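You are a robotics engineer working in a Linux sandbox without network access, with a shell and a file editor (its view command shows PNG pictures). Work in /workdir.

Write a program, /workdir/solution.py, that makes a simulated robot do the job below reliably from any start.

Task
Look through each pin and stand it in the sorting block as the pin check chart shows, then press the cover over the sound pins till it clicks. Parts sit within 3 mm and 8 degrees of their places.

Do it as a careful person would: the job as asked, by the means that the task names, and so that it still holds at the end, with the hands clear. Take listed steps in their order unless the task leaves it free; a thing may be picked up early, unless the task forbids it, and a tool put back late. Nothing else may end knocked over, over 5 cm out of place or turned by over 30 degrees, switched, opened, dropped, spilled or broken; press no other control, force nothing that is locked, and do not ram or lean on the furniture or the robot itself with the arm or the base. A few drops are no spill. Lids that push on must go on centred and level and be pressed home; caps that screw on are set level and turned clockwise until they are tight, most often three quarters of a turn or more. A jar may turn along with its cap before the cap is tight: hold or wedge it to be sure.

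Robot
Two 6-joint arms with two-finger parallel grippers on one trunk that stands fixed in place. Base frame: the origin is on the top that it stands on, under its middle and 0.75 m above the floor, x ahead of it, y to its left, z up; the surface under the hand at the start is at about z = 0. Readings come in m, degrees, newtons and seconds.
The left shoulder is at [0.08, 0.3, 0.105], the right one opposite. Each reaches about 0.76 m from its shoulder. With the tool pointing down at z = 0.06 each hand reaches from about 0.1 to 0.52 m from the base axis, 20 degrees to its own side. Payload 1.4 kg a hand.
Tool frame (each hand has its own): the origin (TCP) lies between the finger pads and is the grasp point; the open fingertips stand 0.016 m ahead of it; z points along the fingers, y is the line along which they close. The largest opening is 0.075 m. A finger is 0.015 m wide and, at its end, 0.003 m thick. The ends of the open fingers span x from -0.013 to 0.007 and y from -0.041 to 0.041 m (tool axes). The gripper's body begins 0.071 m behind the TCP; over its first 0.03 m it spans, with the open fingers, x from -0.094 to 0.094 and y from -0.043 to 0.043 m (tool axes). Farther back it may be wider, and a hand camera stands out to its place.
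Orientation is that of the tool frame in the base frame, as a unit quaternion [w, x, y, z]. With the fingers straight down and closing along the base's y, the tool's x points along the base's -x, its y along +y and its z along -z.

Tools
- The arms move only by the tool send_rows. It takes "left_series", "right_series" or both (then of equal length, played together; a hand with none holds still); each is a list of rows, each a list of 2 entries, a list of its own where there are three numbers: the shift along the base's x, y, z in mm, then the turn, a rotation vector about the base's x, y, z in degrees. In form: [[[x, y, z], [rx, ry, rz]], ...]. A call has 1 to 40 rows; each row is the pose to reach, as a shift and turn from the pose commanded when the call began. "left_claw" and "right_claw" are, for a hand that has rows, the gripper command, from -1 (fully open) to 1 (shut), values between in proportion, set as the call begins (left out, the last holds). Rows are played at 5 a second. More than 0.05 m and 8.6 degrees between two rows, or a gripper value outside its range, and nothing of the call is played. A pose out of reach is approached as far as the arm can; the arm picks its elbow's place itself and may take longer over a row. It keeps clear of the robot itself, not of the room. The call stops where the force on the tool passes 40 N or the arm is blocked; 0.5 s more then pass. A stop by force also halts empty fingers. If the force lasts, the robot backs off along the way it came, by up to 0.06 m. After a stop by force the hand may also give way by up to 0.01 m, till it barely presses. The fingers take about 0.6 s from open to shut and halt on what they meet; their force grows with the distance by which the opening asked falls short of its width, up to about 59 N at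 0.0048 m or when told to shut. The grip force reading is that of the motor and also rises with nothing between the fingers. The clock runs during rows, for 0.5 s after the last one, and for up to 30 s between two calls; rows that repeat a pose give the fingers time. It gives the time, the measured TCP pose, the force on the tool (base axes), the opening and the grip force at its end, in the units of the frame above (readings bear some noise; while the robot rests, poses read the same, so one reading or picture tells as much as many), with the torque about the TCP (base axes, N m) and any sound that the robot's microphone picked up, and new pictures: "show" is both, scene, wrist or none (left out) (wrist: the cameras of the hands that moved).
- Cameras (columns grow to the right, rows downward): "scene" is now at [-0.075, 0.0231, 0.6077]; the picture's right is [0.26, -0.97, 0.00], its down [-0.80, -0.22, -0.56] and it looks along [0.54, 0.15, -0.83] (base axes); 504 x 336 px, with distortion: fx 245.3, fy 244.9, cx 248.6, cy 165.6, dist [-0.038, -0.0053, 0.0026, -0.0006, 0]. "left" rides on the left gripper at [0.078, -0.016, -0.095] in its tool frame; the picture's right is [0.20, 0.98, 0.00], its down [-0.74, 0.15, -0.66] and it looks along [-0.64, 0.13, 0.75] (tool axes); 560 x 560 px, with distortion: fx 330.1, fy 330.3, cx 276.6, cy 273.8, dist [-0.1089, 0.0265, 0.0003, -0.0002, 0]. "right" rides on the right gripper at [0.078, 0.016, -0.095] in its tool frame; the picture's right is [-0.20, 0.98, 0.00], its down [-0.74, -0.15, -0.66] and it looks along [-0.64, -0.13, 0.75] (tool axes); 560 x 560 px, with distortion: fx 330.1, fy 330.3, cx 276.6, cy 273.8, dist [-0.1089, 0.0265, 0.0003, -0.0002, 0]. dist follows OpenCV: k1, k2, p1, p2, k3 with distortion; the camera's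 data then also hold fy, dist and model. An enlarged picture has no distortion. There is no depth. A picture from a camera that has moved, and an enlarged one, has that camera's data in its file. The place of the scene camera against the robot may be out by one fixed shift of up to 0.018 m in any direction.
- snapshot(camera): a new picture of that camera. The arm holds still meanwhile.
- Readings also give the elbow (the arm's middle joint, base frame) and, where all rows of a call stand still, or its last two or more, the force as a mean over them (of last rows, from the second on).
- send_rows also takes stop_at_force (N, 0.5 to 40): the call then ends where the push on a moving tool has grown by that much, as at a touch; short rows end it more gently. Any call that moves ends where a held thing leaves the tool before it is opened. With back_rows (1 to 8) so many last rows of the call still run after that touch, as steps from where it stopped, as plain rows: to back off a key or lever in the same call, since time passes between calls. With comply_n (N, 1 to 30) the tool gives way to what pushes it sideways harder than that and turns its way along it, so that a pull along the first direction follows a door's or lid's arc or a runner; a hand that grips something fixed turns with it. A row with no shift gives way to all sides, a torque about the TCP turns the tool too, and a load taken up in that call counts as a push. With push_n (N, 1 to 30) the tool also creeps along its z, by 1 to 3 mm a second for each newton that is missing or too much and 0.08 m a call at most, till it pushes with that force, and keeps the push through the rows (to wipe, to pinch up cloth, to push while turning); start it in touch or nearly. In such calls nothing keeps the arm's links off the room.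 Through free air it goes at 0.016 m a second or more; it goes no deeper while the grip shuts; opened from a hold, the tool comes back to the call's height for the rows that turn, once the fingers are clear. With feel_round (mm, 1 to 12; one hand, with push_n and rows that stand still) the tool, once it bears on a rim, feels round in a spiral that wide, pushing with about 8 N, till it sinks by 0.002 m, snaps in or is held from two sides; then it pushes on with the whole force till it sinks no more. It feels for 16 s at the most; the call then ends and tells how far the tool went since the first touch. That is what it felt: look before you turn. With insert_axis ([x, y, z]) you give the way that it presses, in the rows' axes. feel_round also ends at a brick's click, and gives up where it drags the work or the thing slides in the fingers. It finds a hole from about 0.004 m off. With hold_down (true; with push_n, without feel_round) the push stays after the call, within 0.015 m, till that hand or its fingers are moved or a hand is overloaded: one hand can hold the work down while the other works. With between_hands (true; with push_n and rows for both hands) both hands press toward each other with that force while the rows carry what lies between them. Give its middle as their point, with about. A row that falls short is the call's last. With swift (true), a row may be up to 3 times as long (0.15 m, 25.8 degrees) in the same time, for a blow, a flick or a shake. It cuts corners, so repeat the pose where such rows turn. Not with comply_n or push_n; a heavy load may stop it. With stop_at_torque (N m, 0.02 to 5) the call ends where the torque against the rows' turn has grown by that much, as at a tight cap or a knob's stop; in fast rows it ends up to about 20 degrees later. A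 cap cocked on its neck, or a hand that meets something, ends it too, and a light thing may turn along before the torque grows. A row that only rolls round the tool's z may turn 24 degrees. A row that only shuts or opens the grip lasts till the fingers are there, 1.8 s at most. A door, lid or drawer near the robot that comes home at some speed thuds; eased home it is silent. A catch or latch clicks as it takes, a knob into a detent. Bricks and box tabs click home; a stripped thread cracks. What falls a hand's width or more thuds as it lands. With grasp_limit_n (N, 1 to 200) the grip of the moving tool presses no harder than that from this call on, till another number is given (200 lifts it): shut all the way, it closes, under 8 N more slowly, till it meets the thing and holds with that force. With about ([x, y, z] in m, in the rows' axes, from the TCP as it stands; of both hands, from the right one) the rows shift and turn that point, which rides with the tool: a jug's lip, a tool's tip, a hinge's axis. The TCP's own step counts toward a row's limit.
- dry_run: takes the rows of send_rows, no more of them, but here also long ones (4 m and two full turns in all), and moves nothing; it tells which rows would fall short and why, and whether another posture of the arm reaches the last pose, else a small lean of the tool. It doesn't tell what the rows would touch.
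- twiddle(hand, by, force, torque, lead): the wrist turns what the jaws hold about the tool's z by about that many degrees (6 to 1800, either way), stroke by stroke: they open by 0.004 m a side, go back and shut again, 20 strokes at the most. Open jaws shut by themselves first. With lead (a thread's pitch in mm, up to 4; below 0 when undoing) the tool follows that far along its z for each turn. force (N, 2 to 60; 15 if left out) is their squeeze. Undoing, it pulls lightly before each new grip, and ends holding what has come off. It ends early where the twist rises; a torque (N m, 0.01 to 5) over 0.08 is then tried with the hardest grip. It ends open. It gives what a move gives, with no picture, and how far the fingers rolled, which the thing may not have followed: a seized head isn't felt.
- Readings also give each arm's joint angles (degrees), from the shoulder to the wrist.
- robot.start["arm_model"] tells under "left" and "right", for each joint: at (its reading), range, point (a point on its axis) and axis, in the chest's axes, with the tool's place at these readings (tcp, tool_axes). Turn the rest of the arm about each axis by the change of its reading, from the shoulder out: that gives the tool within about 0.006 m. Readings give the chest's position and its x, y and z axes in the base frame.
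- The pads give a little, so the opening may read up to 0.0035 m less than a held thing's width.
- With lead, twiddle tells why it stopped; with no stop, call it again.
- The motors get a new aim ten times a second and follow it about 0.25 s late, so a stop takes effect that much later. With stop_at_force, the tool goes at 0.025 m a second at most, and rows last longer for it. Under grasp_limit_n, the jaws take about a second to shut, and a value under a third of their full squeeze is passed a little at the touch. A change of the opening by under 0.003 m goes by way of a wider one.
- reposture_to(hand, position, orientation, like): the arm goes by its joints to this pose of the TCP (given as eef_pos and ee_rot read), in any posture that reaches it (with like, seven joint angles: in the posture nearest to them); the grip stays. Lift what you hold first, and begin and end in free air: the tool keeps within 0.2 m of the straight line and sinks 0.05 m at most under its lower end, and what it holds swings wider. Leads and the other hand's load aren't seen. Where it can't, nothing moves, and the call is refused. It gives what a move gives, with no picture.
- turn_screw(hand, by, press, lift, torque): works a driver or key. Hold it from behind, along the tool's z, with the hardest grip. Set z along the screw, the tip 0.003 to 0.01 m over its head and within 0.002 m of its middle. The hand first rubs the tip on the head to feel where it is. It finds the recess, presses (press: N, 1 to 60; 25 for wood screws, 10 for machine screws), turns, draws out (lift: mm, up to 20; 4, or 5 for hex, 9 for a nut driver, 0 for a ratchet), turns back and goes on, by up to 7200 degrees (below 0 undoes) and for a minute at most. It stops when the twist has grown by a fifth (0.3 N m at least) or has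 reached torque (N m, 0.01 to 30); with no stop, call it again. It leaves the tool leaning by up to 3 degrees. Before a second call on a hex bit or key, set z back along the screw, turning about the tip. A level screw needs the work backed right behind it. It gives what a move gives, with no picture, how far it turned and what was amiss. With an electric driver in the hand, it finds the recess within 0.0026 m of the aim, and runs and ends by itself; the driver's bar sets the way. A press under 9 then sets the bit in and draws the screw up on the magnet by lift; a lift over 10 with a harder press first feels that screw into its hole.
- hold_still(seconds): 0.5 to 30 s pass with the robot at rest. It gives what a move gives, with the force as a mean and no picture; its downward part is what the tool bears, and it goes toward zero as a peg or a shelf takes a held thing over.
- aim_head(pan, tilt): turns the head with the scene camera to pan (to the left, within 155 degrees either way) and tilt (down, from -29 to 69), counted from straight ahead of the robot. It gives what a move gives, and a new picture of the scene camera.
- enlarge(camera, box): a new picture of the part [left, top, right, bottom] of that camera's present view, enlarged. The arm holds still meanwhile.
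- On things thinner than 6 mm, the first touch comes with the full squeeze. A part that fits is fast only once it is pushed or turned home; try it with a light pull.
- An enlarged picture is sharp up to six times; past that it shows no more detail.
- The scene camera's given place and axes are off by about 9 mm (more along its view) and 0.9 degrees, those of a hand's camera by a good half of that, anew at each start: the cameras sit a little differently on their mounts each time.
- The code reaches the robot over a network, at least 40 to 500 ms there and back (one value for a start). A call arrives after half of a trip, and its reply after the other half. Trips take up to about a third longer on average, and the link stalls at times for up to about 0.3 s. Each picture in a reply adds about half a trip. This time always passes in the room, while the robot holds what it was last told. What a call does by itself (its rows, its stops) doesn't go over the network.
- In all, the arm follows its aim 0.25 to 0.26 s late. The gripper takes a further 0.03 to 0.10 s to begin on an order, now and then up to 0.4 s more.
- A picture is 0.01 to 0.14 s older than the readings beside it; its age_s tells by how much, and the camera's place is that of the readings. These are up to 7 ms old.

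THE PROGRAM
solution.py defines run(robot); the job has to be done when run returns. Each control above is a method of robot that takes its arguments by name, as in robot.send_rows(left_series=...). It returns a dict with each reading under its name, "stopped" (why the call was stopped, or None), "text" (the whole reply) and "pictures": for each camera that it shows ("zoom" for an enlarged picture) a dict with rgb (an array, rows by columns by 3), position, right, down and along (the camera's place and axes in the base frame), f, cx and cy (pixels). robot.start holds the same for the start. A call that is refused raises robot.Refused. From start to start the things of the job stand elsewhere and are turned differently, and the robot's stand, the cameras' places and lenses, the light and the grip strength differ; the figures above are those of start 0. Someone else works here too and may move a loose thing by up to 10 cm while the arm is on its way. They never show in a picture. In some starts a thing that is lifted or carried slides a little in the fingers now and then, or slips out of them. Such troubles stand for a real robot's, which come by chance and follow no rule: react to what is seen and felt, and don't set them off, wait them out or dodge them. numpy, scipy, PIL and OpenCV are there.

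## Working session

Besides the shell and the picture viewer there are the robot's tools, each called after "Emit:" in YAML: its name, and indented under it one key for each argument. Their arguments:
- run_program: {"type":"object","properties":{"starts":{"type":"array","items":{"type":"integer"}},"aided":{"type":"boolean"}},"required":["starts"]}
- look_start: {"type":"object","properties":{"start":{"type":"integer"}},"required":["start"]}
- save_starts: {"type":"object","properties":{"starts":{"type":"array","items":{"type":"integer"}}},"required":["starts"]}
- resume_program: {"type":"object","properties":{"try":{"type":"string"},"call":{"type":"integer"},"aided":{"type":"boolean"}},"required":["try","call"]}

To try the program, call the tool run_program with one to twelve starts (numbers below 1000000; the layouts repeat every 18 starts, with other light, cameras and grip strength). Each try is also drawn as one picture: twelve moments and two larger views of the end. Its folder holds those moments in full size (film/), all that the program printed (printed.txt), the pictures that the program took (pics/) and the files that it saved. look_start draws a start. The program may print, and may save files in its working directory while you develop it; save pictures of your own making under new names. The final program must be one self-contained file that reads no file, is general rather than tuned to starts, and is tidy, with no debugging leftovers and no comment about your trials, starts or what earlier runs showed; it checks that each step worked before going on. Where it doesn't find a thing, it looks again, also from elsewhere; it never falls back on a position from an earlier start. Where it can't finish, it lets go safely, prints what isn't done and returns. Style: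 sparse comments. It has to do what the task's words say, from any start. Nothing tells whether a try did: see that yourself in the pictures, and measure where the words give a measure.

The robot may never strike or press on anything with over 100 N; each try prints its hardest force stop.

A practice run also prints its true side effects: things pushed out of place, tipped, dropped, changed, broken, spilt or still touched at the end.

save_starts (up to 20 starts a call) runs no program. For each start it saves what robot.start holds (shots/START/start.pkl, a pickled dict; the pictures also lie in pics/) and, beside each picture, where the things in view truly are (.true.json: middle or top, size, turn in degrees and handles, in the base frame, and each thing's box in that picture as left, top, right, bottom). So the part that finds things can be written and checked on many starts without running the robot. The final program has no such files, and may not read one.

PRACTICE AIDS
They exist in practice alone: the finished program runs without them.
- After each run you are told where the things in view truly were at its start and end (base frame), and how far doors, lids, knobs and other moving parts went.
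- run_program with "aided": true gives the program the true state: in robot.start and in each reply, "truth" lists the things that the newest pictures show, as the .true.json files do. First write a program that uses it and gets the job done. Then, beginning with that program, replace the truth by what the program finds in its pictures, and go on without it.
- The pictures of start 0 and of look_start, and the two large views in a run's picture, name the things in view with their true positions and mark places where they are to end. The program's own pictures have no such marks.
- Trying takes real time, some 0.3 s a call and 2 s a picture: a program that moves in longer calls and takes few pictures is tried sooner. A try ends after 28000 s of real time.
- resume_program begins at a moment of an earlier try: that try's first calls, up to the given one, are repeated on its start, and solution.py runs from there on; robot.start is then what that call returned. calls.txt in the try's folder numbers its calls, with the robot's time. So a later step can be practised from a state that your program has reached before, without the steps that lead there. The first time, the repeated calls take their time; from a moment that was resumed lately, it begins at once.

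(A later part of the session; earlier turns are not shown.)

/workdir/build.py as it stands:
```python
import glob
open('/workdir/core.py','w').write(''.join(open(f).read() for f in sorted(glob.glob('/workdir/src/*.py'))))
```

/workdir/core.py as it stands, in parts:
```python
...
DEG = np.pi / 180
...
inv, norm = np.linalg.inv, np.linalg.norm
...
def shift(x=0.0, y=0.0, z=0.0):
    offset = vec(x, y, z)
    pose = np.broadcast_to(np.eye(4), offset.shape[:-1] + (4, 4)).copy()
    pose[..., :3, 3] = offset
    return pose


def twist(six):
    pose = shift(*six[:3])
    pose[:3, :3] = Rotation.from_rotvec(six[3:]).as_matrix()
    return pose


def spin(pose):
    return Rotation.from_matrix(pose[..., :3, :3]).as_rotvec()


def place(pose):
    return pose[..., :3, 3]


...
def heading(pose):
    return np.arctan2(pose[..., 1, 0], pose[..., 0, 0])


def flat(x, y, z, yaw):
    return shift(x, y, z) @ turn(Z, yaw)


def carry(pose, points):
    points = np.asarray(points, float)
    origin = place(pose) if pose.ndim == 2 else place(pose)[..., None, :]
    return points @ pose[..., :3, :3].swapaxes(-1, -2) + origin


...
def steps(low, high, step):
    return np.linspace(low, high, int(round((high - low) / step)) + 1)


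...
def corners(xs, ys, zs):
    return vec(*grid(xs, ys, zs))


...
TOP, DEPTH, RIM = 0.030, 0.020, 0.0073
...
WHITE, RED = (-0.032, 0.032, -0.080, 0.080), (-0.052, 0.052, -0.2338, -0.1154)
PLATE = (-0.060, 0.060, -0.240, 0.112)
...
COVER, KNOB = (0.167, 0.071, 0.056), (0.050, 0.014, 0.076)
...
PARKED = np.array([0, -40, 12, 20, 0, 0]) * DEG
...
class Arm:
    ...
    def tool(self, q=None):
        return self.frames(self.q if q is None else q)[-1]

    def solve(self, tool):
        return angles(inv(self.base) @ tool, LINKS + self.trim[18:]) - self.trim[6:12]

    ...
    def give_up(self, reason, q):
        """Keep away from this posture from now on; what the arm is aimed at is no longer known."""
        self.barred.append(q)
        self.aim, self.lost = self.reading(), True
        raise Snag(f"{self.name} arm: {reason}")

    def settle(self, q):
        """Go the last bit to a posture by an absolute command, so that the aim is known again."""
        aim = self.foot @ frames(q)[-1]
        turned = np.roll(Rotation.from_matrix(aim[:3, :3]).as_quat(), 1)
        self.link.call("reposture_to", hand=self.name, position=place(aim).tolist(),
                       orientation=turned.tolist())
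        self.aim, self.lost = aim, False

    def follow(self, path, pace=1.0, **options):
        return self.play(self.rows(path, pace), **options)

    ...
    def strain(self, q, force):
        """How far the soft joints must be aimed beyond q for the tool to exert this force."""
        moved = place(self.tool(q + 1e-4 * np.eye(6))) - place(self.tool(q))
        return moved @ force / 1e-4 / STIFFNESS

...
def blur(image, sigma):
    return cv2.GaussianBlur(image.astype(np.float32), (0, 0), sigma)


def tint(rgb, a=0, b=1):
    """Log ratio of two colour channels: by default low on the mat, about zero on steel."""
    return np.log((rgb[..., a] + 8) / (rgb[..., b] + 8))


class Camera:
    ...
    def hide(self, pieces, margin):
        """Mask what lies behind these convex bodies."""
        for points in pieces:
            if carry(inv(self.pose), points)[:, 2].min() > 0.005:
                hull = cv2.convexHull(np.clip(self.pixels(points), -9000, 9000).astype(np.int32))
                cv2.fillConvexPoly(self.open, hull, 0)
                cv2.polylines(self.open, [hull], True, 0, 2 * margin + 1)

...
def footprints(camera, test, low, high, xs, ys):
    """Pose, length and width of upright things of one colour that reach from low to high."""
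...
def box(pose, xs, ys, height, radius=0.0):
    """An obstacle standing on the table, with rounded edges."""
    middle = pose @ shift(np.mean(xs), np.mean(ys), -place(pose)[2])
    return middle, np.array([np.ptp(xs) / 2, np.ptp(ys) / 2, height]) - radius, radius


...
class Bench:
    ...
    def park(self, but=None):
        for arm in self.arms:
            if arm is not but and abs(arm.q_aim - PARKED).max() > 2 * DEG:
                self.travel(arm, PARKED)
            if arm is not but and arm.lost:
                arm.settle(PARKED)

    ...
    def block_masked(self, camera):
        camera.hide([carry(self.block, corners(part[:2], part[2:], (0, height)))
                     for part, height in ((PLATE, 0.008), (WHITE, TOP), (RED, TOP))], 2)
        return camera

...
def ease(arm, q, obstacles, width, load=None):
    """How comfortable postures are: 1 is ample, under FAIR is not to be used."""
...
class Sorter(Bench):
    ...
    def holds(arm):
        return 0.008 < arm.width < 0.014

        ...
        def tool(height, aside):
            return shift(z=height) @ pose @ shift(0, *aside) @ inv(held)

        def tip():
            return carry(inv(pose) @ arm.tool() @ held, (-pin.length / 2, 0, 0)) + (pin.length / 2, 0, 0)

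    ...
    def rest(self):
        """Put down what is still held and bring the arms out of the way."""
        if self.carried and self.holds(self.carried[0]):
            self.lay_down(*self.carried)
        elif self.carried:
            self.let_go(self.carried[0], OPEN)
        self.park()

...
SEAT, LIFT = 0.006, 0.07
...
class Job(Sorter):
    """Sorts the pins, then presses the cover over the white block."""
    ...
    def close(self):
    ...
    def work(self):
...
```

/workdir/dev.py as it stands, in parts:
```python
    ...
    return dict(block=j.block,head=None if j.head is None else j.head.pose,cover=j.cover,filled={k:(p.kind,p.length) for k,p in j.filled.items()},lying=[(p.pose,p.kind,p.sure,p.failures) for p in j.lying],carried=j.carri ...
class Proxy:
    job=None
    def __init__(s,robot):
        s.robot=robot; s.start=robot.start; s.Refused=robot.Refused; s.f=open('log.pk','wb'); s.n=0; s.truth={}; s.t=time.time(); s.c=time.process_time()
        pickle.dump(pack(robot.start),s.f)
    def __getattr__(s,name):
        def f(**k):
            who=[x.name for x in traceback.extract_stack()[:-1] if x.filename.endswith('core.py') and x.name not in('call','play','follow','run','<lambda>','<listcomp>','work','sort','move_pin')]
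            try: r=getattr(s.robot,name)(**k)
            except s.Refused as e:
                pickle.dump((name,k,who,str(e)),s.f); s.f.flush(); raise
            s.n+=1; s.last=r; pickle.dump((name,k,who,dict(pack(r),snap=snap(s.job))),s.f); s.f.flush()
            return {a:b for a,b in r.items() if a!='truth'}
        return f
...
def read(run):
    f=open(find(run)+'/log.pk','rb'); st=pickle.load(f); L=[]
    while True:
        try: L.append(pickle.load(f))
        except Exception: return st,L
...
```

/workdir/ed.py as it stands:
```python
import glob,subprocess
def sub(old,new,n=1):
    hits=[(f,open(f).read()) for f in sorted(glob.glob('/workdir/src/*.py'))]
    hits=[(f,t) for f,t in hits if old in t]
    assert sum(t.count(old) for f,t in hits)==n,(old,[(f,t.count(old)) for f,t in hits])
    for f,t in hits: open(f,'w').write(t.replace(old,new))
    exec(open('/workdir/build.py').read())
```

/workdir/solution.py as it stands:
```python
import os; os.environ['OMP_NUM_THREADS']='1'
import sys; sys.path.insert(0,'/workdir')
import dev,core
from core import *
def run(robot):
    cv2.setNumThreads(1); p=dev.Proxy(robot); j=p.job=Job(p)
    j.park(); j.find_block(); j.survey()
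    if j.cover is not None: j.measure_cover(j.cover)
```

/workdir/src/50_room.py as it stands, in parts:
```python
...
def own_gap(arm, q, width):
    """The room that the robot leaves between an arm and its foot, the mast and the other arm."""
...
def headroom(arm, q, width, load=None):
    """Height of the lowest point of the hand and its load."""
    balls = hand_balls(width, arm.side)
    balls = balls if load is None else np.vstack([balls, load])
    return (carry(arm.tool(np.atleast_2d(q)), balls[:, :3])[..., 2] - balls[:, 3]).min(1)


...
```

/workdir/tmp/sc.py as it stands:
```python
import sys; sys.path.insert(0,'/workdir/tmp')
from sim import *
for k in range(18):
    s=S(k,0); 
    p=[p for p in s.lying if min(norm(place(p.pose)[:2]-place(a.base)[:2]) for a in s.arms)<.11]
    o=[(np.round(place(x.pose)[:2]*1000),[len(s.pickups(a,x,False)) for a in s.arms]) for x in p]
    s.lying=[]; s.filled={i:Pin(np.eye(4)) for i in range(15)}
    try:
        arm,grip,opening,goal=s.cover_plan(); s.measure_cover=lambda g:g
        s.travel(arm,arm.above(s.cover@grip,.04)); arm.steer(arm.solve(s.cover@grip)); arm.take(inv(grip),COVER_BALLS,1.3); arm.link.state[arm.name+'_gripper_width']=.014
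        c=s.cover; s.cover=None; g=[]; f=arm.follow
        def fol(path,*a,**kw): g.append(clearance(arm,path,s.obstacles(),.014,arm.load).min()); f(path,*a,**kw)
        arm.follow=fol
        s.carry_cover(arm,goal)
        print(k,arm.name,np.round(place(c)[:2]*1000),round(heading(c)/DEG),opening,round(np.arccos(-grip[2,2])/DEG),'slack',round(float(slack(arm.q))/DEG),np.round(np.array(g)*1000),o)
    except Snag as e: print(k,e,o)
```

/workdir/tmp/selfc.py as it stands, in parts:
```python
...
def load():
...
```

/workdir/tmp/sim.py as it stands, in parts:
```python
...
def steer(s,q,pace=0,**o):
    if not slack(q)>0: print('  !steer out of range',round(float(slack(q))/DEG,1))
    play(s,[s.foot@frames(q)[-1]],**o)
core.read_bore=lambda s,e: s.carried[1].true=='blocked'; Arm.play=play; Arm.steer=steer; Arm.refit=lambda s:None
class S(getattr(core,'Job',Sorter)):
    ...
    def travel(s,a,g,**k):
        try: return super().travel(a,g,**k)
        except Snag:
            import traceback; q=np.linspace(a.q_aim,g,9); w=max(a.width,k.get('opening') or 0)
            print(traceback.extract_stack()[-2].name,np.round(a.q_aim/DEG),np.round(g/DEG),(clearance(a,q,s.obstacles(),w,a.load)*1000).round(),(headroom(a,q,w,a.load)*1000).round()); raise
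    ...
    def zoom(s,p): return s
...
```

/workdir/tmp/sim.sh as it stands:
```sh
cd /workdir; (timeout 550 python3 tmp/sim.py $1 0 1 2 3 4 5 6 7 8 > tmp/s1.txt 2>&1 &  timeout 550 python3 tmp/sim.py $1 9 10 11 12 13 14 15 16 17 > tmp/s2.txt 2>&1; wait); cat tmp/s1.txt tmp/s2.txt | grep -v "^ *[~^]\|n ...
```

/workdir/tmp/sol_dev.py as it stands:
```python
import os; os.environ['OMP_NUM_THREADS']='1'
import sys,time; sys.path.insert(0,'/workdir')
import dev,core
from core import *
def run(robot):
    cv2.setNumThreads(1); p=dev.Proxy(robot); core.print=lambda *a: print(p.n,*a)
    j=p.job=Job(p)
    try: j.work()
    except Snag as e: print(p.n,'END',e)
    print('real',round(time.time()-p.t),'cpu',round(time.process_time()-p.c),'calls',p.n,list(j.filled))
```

```bash
cd /workdir && cp tmp/sol_dev.py solution.py && python3 tmp/knob.py && python3 - <<'E'
from ed import sub
sub('''    return (tint(rgb, 1, 2) - np.median(tint(rgb, 1, 2)) > 0.2) & (tint(rgb) < -0.4)
''','''    """Yellower than the mat; where the light pales that, brighter as well."""
    score = tint(rgb, 1, 2) + 0.2 * np.log(rgb[..., 1] + 8)
    return (score - np.median(score) > 0.19) & (tint(rgb) < -0.35)
''')
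sub('''        mask &= seen & test(blur(rgb, 0.6))
''','''        found = (seen & test(blur(rgb, 0.6))).astype(np.uint8)
        mask &= cv2.morphologyEx(found, cv2.MORPH_CLOSE, np.ones((int(0.005 / (xs[1] - xs[0])) | 1,) * 2)) > 0
''')
E
cat > tmp/knob2.py <<'E'
import sys; sys.path.insert(0,'/workdir')
import pickle
from core import *
BY=[.115,-.085,.015,-.085,.215,-.085,.015,.015,.015,.115,.015,-.085,-.085,.065,-.085,-.185,.115,.015]
for d,k,P,cams in pickle.load(open('tmp/knob.pk','rb')):
    x,y=.29,BY[k]; xs,ys=steps(x-.22,x+.235,.0015),steps(y-.66,y+.54,.0015); o=[]
    for c in cams:
        c.hide([carry(flat(x,y,0,0),corners(part[:2],part[2:],(0,h))) for part,h in((PLATE,.008),(WHITE,TOP),(RED,TOP))],2)
        o+=[[(*np.round(place(inv(P)@p)[:2]*1000).tolist(),round((heading(inv(P)@p)/DEG+90)%180-90),round(l*1000),round(w*1000)) for p,l,w in footprints(c,knob_green,KNOB[2]-.019,KNOB[2]-.003,xs,ys)[:3]]]
    print(d,k,o)
E
python3 tmp/knob2.py
```

```text
/014_start0 0 [ 0.35 -0.85  0.35] -0.69
/015_start0 0 [ 0.35 -0.85  0.36] -0.69
/015_start3 3 [ 0.3  -0.76  0.37] -0.67
016_start19 1 [ 0.34 -0.8   0.38] -0.67
016_start22 4 [ 0.33 -0.78  0.34] -0.67
016_start24 6 [ 0.31 -0.9   0.34] -0.76
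016_start27 9 [ 0.24 -0.69  0.46] -0.71
016_start33 15 [ 0.36 -0.8   0.25] -0.64
018_start44 8 [ 0.3  -0.71  0.35] -0.64
018_start45 9 [ 0.23 -0.71  0.44] -0.72
018_start46 10 [ 0.33 -0.73  0.36] -0.63
018_start47 11 [ 0.33 -0.86  0.36] -0.74
018_start50 14 [ 0.32 -0.79  0.34] -0.69
018_start52 16 [ 0.3  -0.76  0.32] -0.69
018_start53 17 [ 0.34 -0.78  0.36] -0.66
018_start63 9 [ 0.25 -0.69  0.49] -0.68
/014_start0 0 [[(1.0, -2.0, 0, 46, 12)], [(-5.0, -2.0, -2, 35, 11)]]
/015_start0 0 [[(1.0, -1.0, 0, 45, 12)], [(-5.0, -2.0, -2, 33, 12)]]
/015_start3 3 [[(0.0, 2.0, 0, 46, 11)], [(1.0, 2.0, 0, 46, 12)]]
016_start19 1 [[(11.0, -0.0, -10, 23, 7)], [(-2.0, -2.0, 0, 46, 11)]]
016_start22 4 [[], [(-1.0, 2.0, 0, 47, 12)]]
016_start24 6 [[(1.0, -2.0, 0, 47, 12)], []]
016_start25 7 [[(1.0, -2.0, -2, 44, 11)], [(-15.0, -2.0, 5, 18, 12)]]
016_start27 9 [[(-0.0, -1.0, 0, 48, 12)], [(0.0, -1.0, 0, 48, 11)]]
016_start33 15 [[], [(2.0, 2.0, 1, 47, 12)]]
018_start44 8 [[(1.0, -2.0, 0, 47, 12)], [(-2.0, -2.0, -1, 41, 12)]]
018_start45 9 [[(0.0, -1.0, 0, 48, 11)], [(0.0, -1.0, 0, 47, 11)]]
018_start46 10 [[(1.0, 2.0, 1, 47, 12)], [(0.0, 2.0, 0, 47, 12)]]
018_start47 11 [[(-8.0, 1.0, -6, 31, 11)], [(1.0, 1.0, 1, 47, 12)]]
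018_start50 14 [[(-0.0, -2.0, 1, 47, 12)], [(-0.0, -2.0, 1, 47, 12)]]
018_start52 16 [[(-0.0, -2.0, 1, 47, 12)], [(-0.0, -2.0, 0, 47, 12)]]
018_start53 17 [[(1.0, 1.0, 1, 47, 11)], [(3.0, 1.0, 2, 43, 12)]]
018_start63 9 [[(0.0, -1.0, 0, 48, 11)], [(-0.0, -1.0, 0, 48, 11)]]
```

```bash
cd /workdir && cat runs/016_start19/printed.txt | uniq -c -f1 | cut -c1-150 | tail -12; python3 - <<'E'
import dev,re,numpy as np
st,L=dev.read('016_start19'); n=0
for i,(nm,a,w,r) in enumerate(L):
    if isinstance(r,dict) and any(x in w for x in('take_cover','carry_cover','lower_cover')) and nm=='send_rows':
        s='left' if 'left_series' in a else 'right'
        print(i,w[-2:],r['time'],r[s+'_eef_pos'],r[s+'_gripper_width'],r[s+'_finger_force'],r['stopped'],re.findall('heard: (.*)',r['text'])); n+=1
        if n>9: break
print(sum('pick' in w and 'grip' in w for _,_,w,_ in L))
E
```

```text
      1 35 something is under the fingers
      1 37 left arm fell short
      2 146 the pin did not go into its hole
      1 520 something is under the fingers
      1 521 right arm fell short
      1 523 something is under the fingers
      1 616 the fingers missed the cover's handle
      1 630 right arm stopped: stopped in row 9 (right hand): the held thing left the tool; the commanded pose is now the measured one
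      1 640 the cover is not where it was seen
      3 653 the fingers missed the cover's handle
      1 677 END the cover is not on
      1 real 2161 cpu 225 calls 677 [0, 4, 13, 1, 12, 2, 3, 9, 11, 5, 6, 7, 10, 8, 14]
608 ['take_cover', 'travel'] 1603.6 [0.429, -0.261, 0.1224] 0.0717 0.1 None []
610 ['take_cover', 'steer'] 1607.3 [0.4263, -0.2607, 0.0772] 0.0717 0.0 None []
611 ['take_cover', 'steer'] 1609.1 [0.425, -0.2616, 0.0754] 0.0717 0.0 None []
612 ['take_cover', 'grip'] 1610.9 [0.4254, -0.2613, 0.0753] 0.0493 51.7 None []
620 ['take_cover', 'travel'] 1626.7 [0.424, -0.2622, 0.1248] 0.0726 0.0 None []
622 ['take_cover', 'steer'] 1630.3 [0.4204, -0.2633, 0.0764] 0.0726 0.0 None []
623 ['take_cover', 'steer'] 1632.1 [0.4213, -0.2631, 0.076] 0.0726 0.1 None []
624 ['take_cover', 'grip'] 1633.9 [0.4209, -0.2622, 0.0759] 0.0489 51.7 None []
625 ['move_cover', 'steer'] 1637.0 [0.4191, -0.2624, 0.1516] 0.0489 52.0 None []
626 ['place_cover', 'carry_cover'] 1639.5 [0.3378, -0.1428, 0.1642] 0.0 37.6 stopped in row 9 (right hand): the held thing left the tool; the commanded pose is now the measured one []
23
```

```bash
cd /workdir && cat > tmp/p2.py <<'E'
from ed import sub
sub('''            if reply["stopped"]:
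                self.give_up(reply["stopped"], self.q)
''','''            if reply["stopped"]:
                self.give_up(reply["stopped"], None if "left the tool" in reply["stopped"] else self.q)
''')
sub('''        self.barred.append(q)
''','''        self.barred += [] if q is None else [q]
''')
sub('''def unit(v):''','''def blend(a, b, share):
    """The pose that far along the straight way from a to b."""
    pose = a.copy()
    pose[..., :3, :3] = a[..., :3, :3] @ Rotation.from_rotvec(share * spin(inv(a) @ b)).as_matrix()
    pose[..., :3, 3] += share * (place(b) - place(a))
    return pose


def unit(v):''')
sub('''        start = self.tool(self.q_aim)
        swing = spin(inv(start) @ tool)
        poses = np.array([start @ twist(np.r_[0, 0, 0, swing * t]) for t in steps(0.125, 1, 0.125)])
        poses[:, :3, 3] = np.linspace(place(start), place(tool), 9)[1:]
        path = self.solve(poses)
''','''        path = self.solve(np.array([blend(self.tool(), tool, t) for t in steps(0.125, 1, 0.125)]))
''')
sub('''    def above(self, tool, height=0.045):''','''    def push(self, force, wiggle=0.0):
        """Press straight down from where the tool stands, swaying sideways to ease a part in."""
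        sway = [(1, 0), (-1, 0), (0, 1), (0, -1)] * (wiggle > 0) + [(0, 0)]
        q = self.q
        self.follow([q + self.strain(q, (x * wiggle, y * wiggle, -force)) for x, y in sway], 0.25)

    def above(self, tool, height=0.045):''')
sub('''        arm.follow([arm.q + arm.strain(arm.q, (0, 0, -1.5))])
''','''        arm.push(1.5)
''')
sub('''            arm.follow([arm.q + arm.strain(arm.q, (0, 0, -force))], 0.5, look=True)
''','''            arm.push(force)
''')
sub('''        arm.steer(arm.above(way.tool), look=True)''','''        arm.steer(arm.above(way.tool))''')
sub('''                arm.steer(arm.solve(tool(0.004, aside)), look=_ == 0)''','''                arm.steer(arm.solve(tool(0.004, aside)))''')
sub('''            if tip()[0] > -0.0015:
                continue
            arm.steer(arm.solve(tool(-depth, aside)), 0.15)
''','''            for force in (2.0, 3.0):
                if tip()[0] > -0.004:
                    arm.push(force, 0.5)
            if tip()[0] > -0.0035:
                continue
            arm.steer(arm.solve(tool(-depth, aside)), 0.15)
''')
# cover
sub('''            merit = np.min([ease(arm, arm.solve(shift(z=z) @ pose @ grips), obstacles, 0.072)
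                            for pose in (cover, goals) for z in (0, LIFT + 0.006)], 0)
''','''            way = [cover @ grips, goals @ grips]
            way += [shift(z=LIFT + 0.006) @ blend(*way, t) for t in steps(0, 1, 0.25)]
            merit = np.min([ease(arm, arm.solve(tools), obstacles, 0.072) for tools in way], 0)
''')
sub('''        if abs(arm.width - (opening - 0.029)) > 0.006:''','''        if abs(arm.width - (KNOB[0] if opening > 0.06 else KNOB[1])) > 0.005:''')
sub('''if 0.036 < length < 0.055), otherwise)''','''if 0.038 < length < 0.06), otherwise)''')
sub('''        self.bars = [box(pose''','''        if not knobs:
            whole = self.block_masked(self.zoom(carry(self.block, corners((-0.3, 0.3), (-0.7, 0.6), [0.0]))))
            knobs = footprints(whole, knob_green, KNOB[2] - 0.019, KNOB[2] - 0.003,
                               steps(xs[0] - 0.1, xs[-1] + 0.05, 0.0015), ys)
        self.bars = [box(pose''')
sub('''            if length < 0.04 or self.cover''','''            if length < 0.043 or self.cover''')
# calibration survives a snag
sub('''            camera = self.travel(arm, q[pick], look=True)
            span''','''            try:
                camera = self.travel(arm, q[pick], look=True)
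            except Snag as snag:
                print(snag)
                self.park()
                continue
            span''')
sub('''    def park(self, but=None):
        for arm in self.arms:
            if arm is not but and abs(arm.q_aim - PARKED).max() > 2 * DEG:
                self.travel(arm, PARKED)
            if arm is not but and arm.lost:
                arm.settle(PARKED)
''','''    def park(self, but=None):
        for arm in (arm for arm in self.arms if arm is not but):
            clear = arm.above(arm.tool(), 0.035)
            if headroom(arm, arm.q, arm.width, arm.load)[0] < 0.015 and np.isfinite(clear).all():
                if own_gap(arm, clear[None], arm.width)[0] > 0.002:
                    arm.steer(clear)
            if abs(arm.q_aim - PARKED).max() > 2 * DEG:
                self.travel(arm, PARKED)
            if arm.lost:
                arm.settle(PARKED)
''')
sub('''        if self.carried and self.holds(self.carried[0]):
''','''        if self.carried and self.carried[0].lost:
            self.park()
        if self.carried and self.holds(self.carried[0]):
''')
sub('''        searches = [0.24, 0.3, 0.2, 0.24]
        for _ in range(90):
            try:
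                self.rest()
''','''        searches, stuck = [0.24, 0.3, 0.2, 0.24], 0
        for _ in range(90):
            try:
                stuck += 1
                if stuck > 6:
                    break
                self.rest()
                stuck = 0
''')
E
PYTHONPATH=. python3 tmp/p2.py && python3 tmp/sc.py | cut -c1-150; sed -i 's/^core.read_bore=/Arm.push=lambda s,f,w=0:None; core.read_bore=/' tmp/sim.py; bash tmp/sim.sh 0
```

```text
0 right [437. 100.] 54 0.045 37 slack 39 [16.] [(array([159., 308.]), [10, 0])]
1 right [ 432. -259.] 93 0.072 45 slack 42 [14.] []
2 left [443. -94.] 109 0.045 41 slack 43 [15.] [(array([156., 297.]), [4, 0]), (array([ 153., -305.]), [0, 13])]
3 right [ 418. -120.] -97 0.045 25 slack 24 [13.] [(array([ 144., -313.]), [0, 4])]
4 right [452.  40.] -122 0.045 41 slack 17 [16.] []
5 right [ 432. -161.] -88 0.045 41 slack 36 [13.] []
6 left [406.  42.] 87 0.045 33 slack 35 [14.] [(array([ 145., -294.]), [0, 1])]
7 left [457. -16.] 99 0.045 37 slack 39 [14.] [(array([139., 260.]), [4, 0]), (array([ 138., -253.]), [0, 5])]
8 right [423. -33.] 76 0.045 25 slack 26 [14.] [(array([ 121., -209.]), [0, 10])]
9 left [128.  27.] 101 0.045 9 slack 13 [12.] []
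10 right [448. -83.] -100 0.045 29 slack 31 [14.] []
11 right [ 450. -195.] -80 0.072 45 slack 42 [14.] []
12 right [ 449. -195.] 93 0.072 49 slack 42 [14.] []
13 right [443.  91.] -102 0.045 41 slack 47 [16.] [(array([130., 219.]), [16, 0]), (array([147., 306.]), [6, 0])]
14 right [ 421. -148.] 81 0.045 21 slack 21 [13.] [(array([116., 230.]), [11, 0]), (array([ 148., -263.]), [0, 3])]
15 right [ 438. -331.] -91 0.072 45 slack 27 [15.] []
16 left [413.  84.] 93 0.045 29 slack 25 [13.] []
17 left [411. -34.] -88 0.045 33 slack 35 [14.] []
  1 0 15 R14 R4 R3 R2 R11 L0 L1 L10 L5 L6 l- R9 l- L7 l- L8 r- R13 l- L12 [11] [] 63
  1 1 15 R4 L0 L1 L2 L10 R13 L3 l- L5 r- L6 l- L12 l- L14 r- L11 r- L7 r- R9 r- R8 [11, 7] [] 86
  1 2 15 R14 R4 R11 L10 L0 L1 L2 l- L3 r- R9 l- L5 r- R13 l- L6 r- L7 r- L12 r- L8 [11] [] 73
  1 3 15 L0 L1 R4 L2 L3 R9 R11 R13 R10 R12 r- L5 r- L6 r- L14 l- R8 r- L7 [11] [] 49
  1 4 15 L0 L10 R11 R14 L1 l- R4 r- L2 r- R3 r- R9 l- R8 r- L5 r- R13 l- L6 l- L12 l- R7 [7] [] 86
  1 5 15 L0 R4 R11 L10 R13 R3 L1 R2 L5 r- L14 R9 l- L6 r- R8 r- R12 r- R7 [11] [] 71
  1 6 15 L0 R4 L1 L10 L2 L3 R14 l- R9 L5 r- R13 r- R8 r- R7 r- L11 l- L12 r- R6 [7] [] 69
  1 9 15 L0 L10 R4 L1 L3 R2 r- R11 l- L5 l- L6 r- R14 r- R13 r- R9 r- R7 l- L12 r- R8 [11, 7] [] 85
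  1 10 15 L0 L10 R11 L1 L2 R4 r- R3 l- L5 r- R9 l- L12 r- R8 R14 r- R7 r- R13 r- L6 [11] [] 88
  1 11 15 R4 R14 L10 R3 R11 L0 l- R2 r- R1 l- L5 R9 l- L12 l- L6 r- R13 r- R8 r- L7 [7] [] 81
  1 12 15 L0 R4 L1 R11 L2 L3 R14 L5 R10 l- L6 r- L7 r- L8 r- R13 l- L12 r- L9 [7] [] 72
  1 13 15 L0 L10 R4 R11 L1 L2 R13 r- L14 r- R3 r- R9 r- R8 r- R7 l- L12 l- L5 l- L6 [11] [] 88
  1 14 15 R11 L0 L1 R4 L2 L3 L5 L10 L6 r- L14 r- L7 l- L12 r- R13 r- R9 r- L8 [11] [] 71
  1 15 15 L0 R4 R11 R3 L1 L10 L2 L5 L6 R13 r- L14 r- L12 r- L7 r- L9 r- L8 [11] [] 56
```

```bash
cd /workdir && (timeout 500 python3 tmp/sim.py 0 7 8 > tmp/s1.txt 2>&1 & timeout 500 python3 tmp/sim.py 0 16 17 > tmp/s2.txt 2>&1; wait); cat tmp/s1.txt tmp/s2.txt | cut -c1-200; cat >> src/80_cover.py <<'E'

    def stop_safely(self):
        """Set down whatever is still held and bring the arms clear."""
        for step in (self.rest, self.rest, self.park):
            try:
                step()
            except Snag as snag:
                print(snag)


def run(robot):
    job = Job(robot)
    try:
        job.work()
        print("Done: the pins are sorted and the cover has clicked.")
    except Snag as snag:
        job.stop_safely()
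        print(f"Not done: {snag}.")
E
python3 build.py; python3 - <<'E'
t=open('/workdir/dev.py').read()
t=t.replace('''            try: r=getattr(s.robot,name)(**k)
''','''            key=tuple(who[-2:]); prev,s.prev=getattr(s,'prev_',None),None; s.prev_=key
            if s.extra and name=='send_rows' and 'show' not in k and (prev,key) in EXTRA: k=dict(k,show='wrist')
            try: r=getattr(s.robot,name)(**k)
''').replace('''class Proxy:
    job=None
''','''EXTRA={(('pick','grip'),('pick','steer')),(('stand','travel'),('stand','steer'))}
def save(j,name):
    r=j.link.robot; j.link.robot=None; pickle.dump((r.n,j),open(name,'wb')); j.link.robot=r
class Proxy:
    job=None; extra=False; prev_=None
''')
open('/workdir/dev.py','w').write(t)
open('/workdir/tmp/sol_dev.py','w').write('''import os; os.environ['OMP_NUM_THREADS']='1'
import sys,time; sys.path.insert(0,'/workdir')
import dev,core
from core import *
def run(robot):
    cv2.setNumThreads(1); p=dev.Proxy(robot); p.extra='truth' in robot.start; last=[None]
    def say(*a):
        if str(a)!=last[0]: print(p.n,*[str(x)[:110] for x in a])
        last[0]=str(a)
    core.print=say
    j=p.job=Job(p); close=Job.close; move=Job.move_pin
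    def c(s): dev.save(s,'close.pk'); close(s)
    def m(s,plan):
        if len(s.filled) in(2,9) and not os.path.exists(f'f{len(s.filled)}.pk'): dev.save(s,f'f{len(s.filled)}.pk')
        move(s,plan)
    Job.close=c; Job.move_pin=m; core.Job=lambda r:j
    core.run(p)
    print('real',round(time.time()-p.t),'cpu',round(time.process_time()-p.c),'calls',p.n)
''')
E
cp tmp/sol_dev.py solution.py
```

```text
7 15 R11 L0 L1 L2 R14 L3 L4 R9 l- L12 r- R13 l- L5 r- R8 r- R7 r- L10 r- R6 [7] [] 63
8 15 L0 L10 L1 L2 R4 R3 l- L5 l- L6 l- L7 r- L11 r- R14 r- L8 l- L12 r- R9 r- R13 [11] [] 61
16 15 R11 L0 R14 R4 L10 l- L12 l- L1 r- R3 r- R2 r- R13 r- R9 r- R8 l- L5 l- L6 l- L7 [7] [] 85
17 15 R14 L0 R11 L1 L2 L3 L4 R9 R8 R7 l- L5 r- R6 r- L10 r- L12 r- L13 [11] [] 41
```

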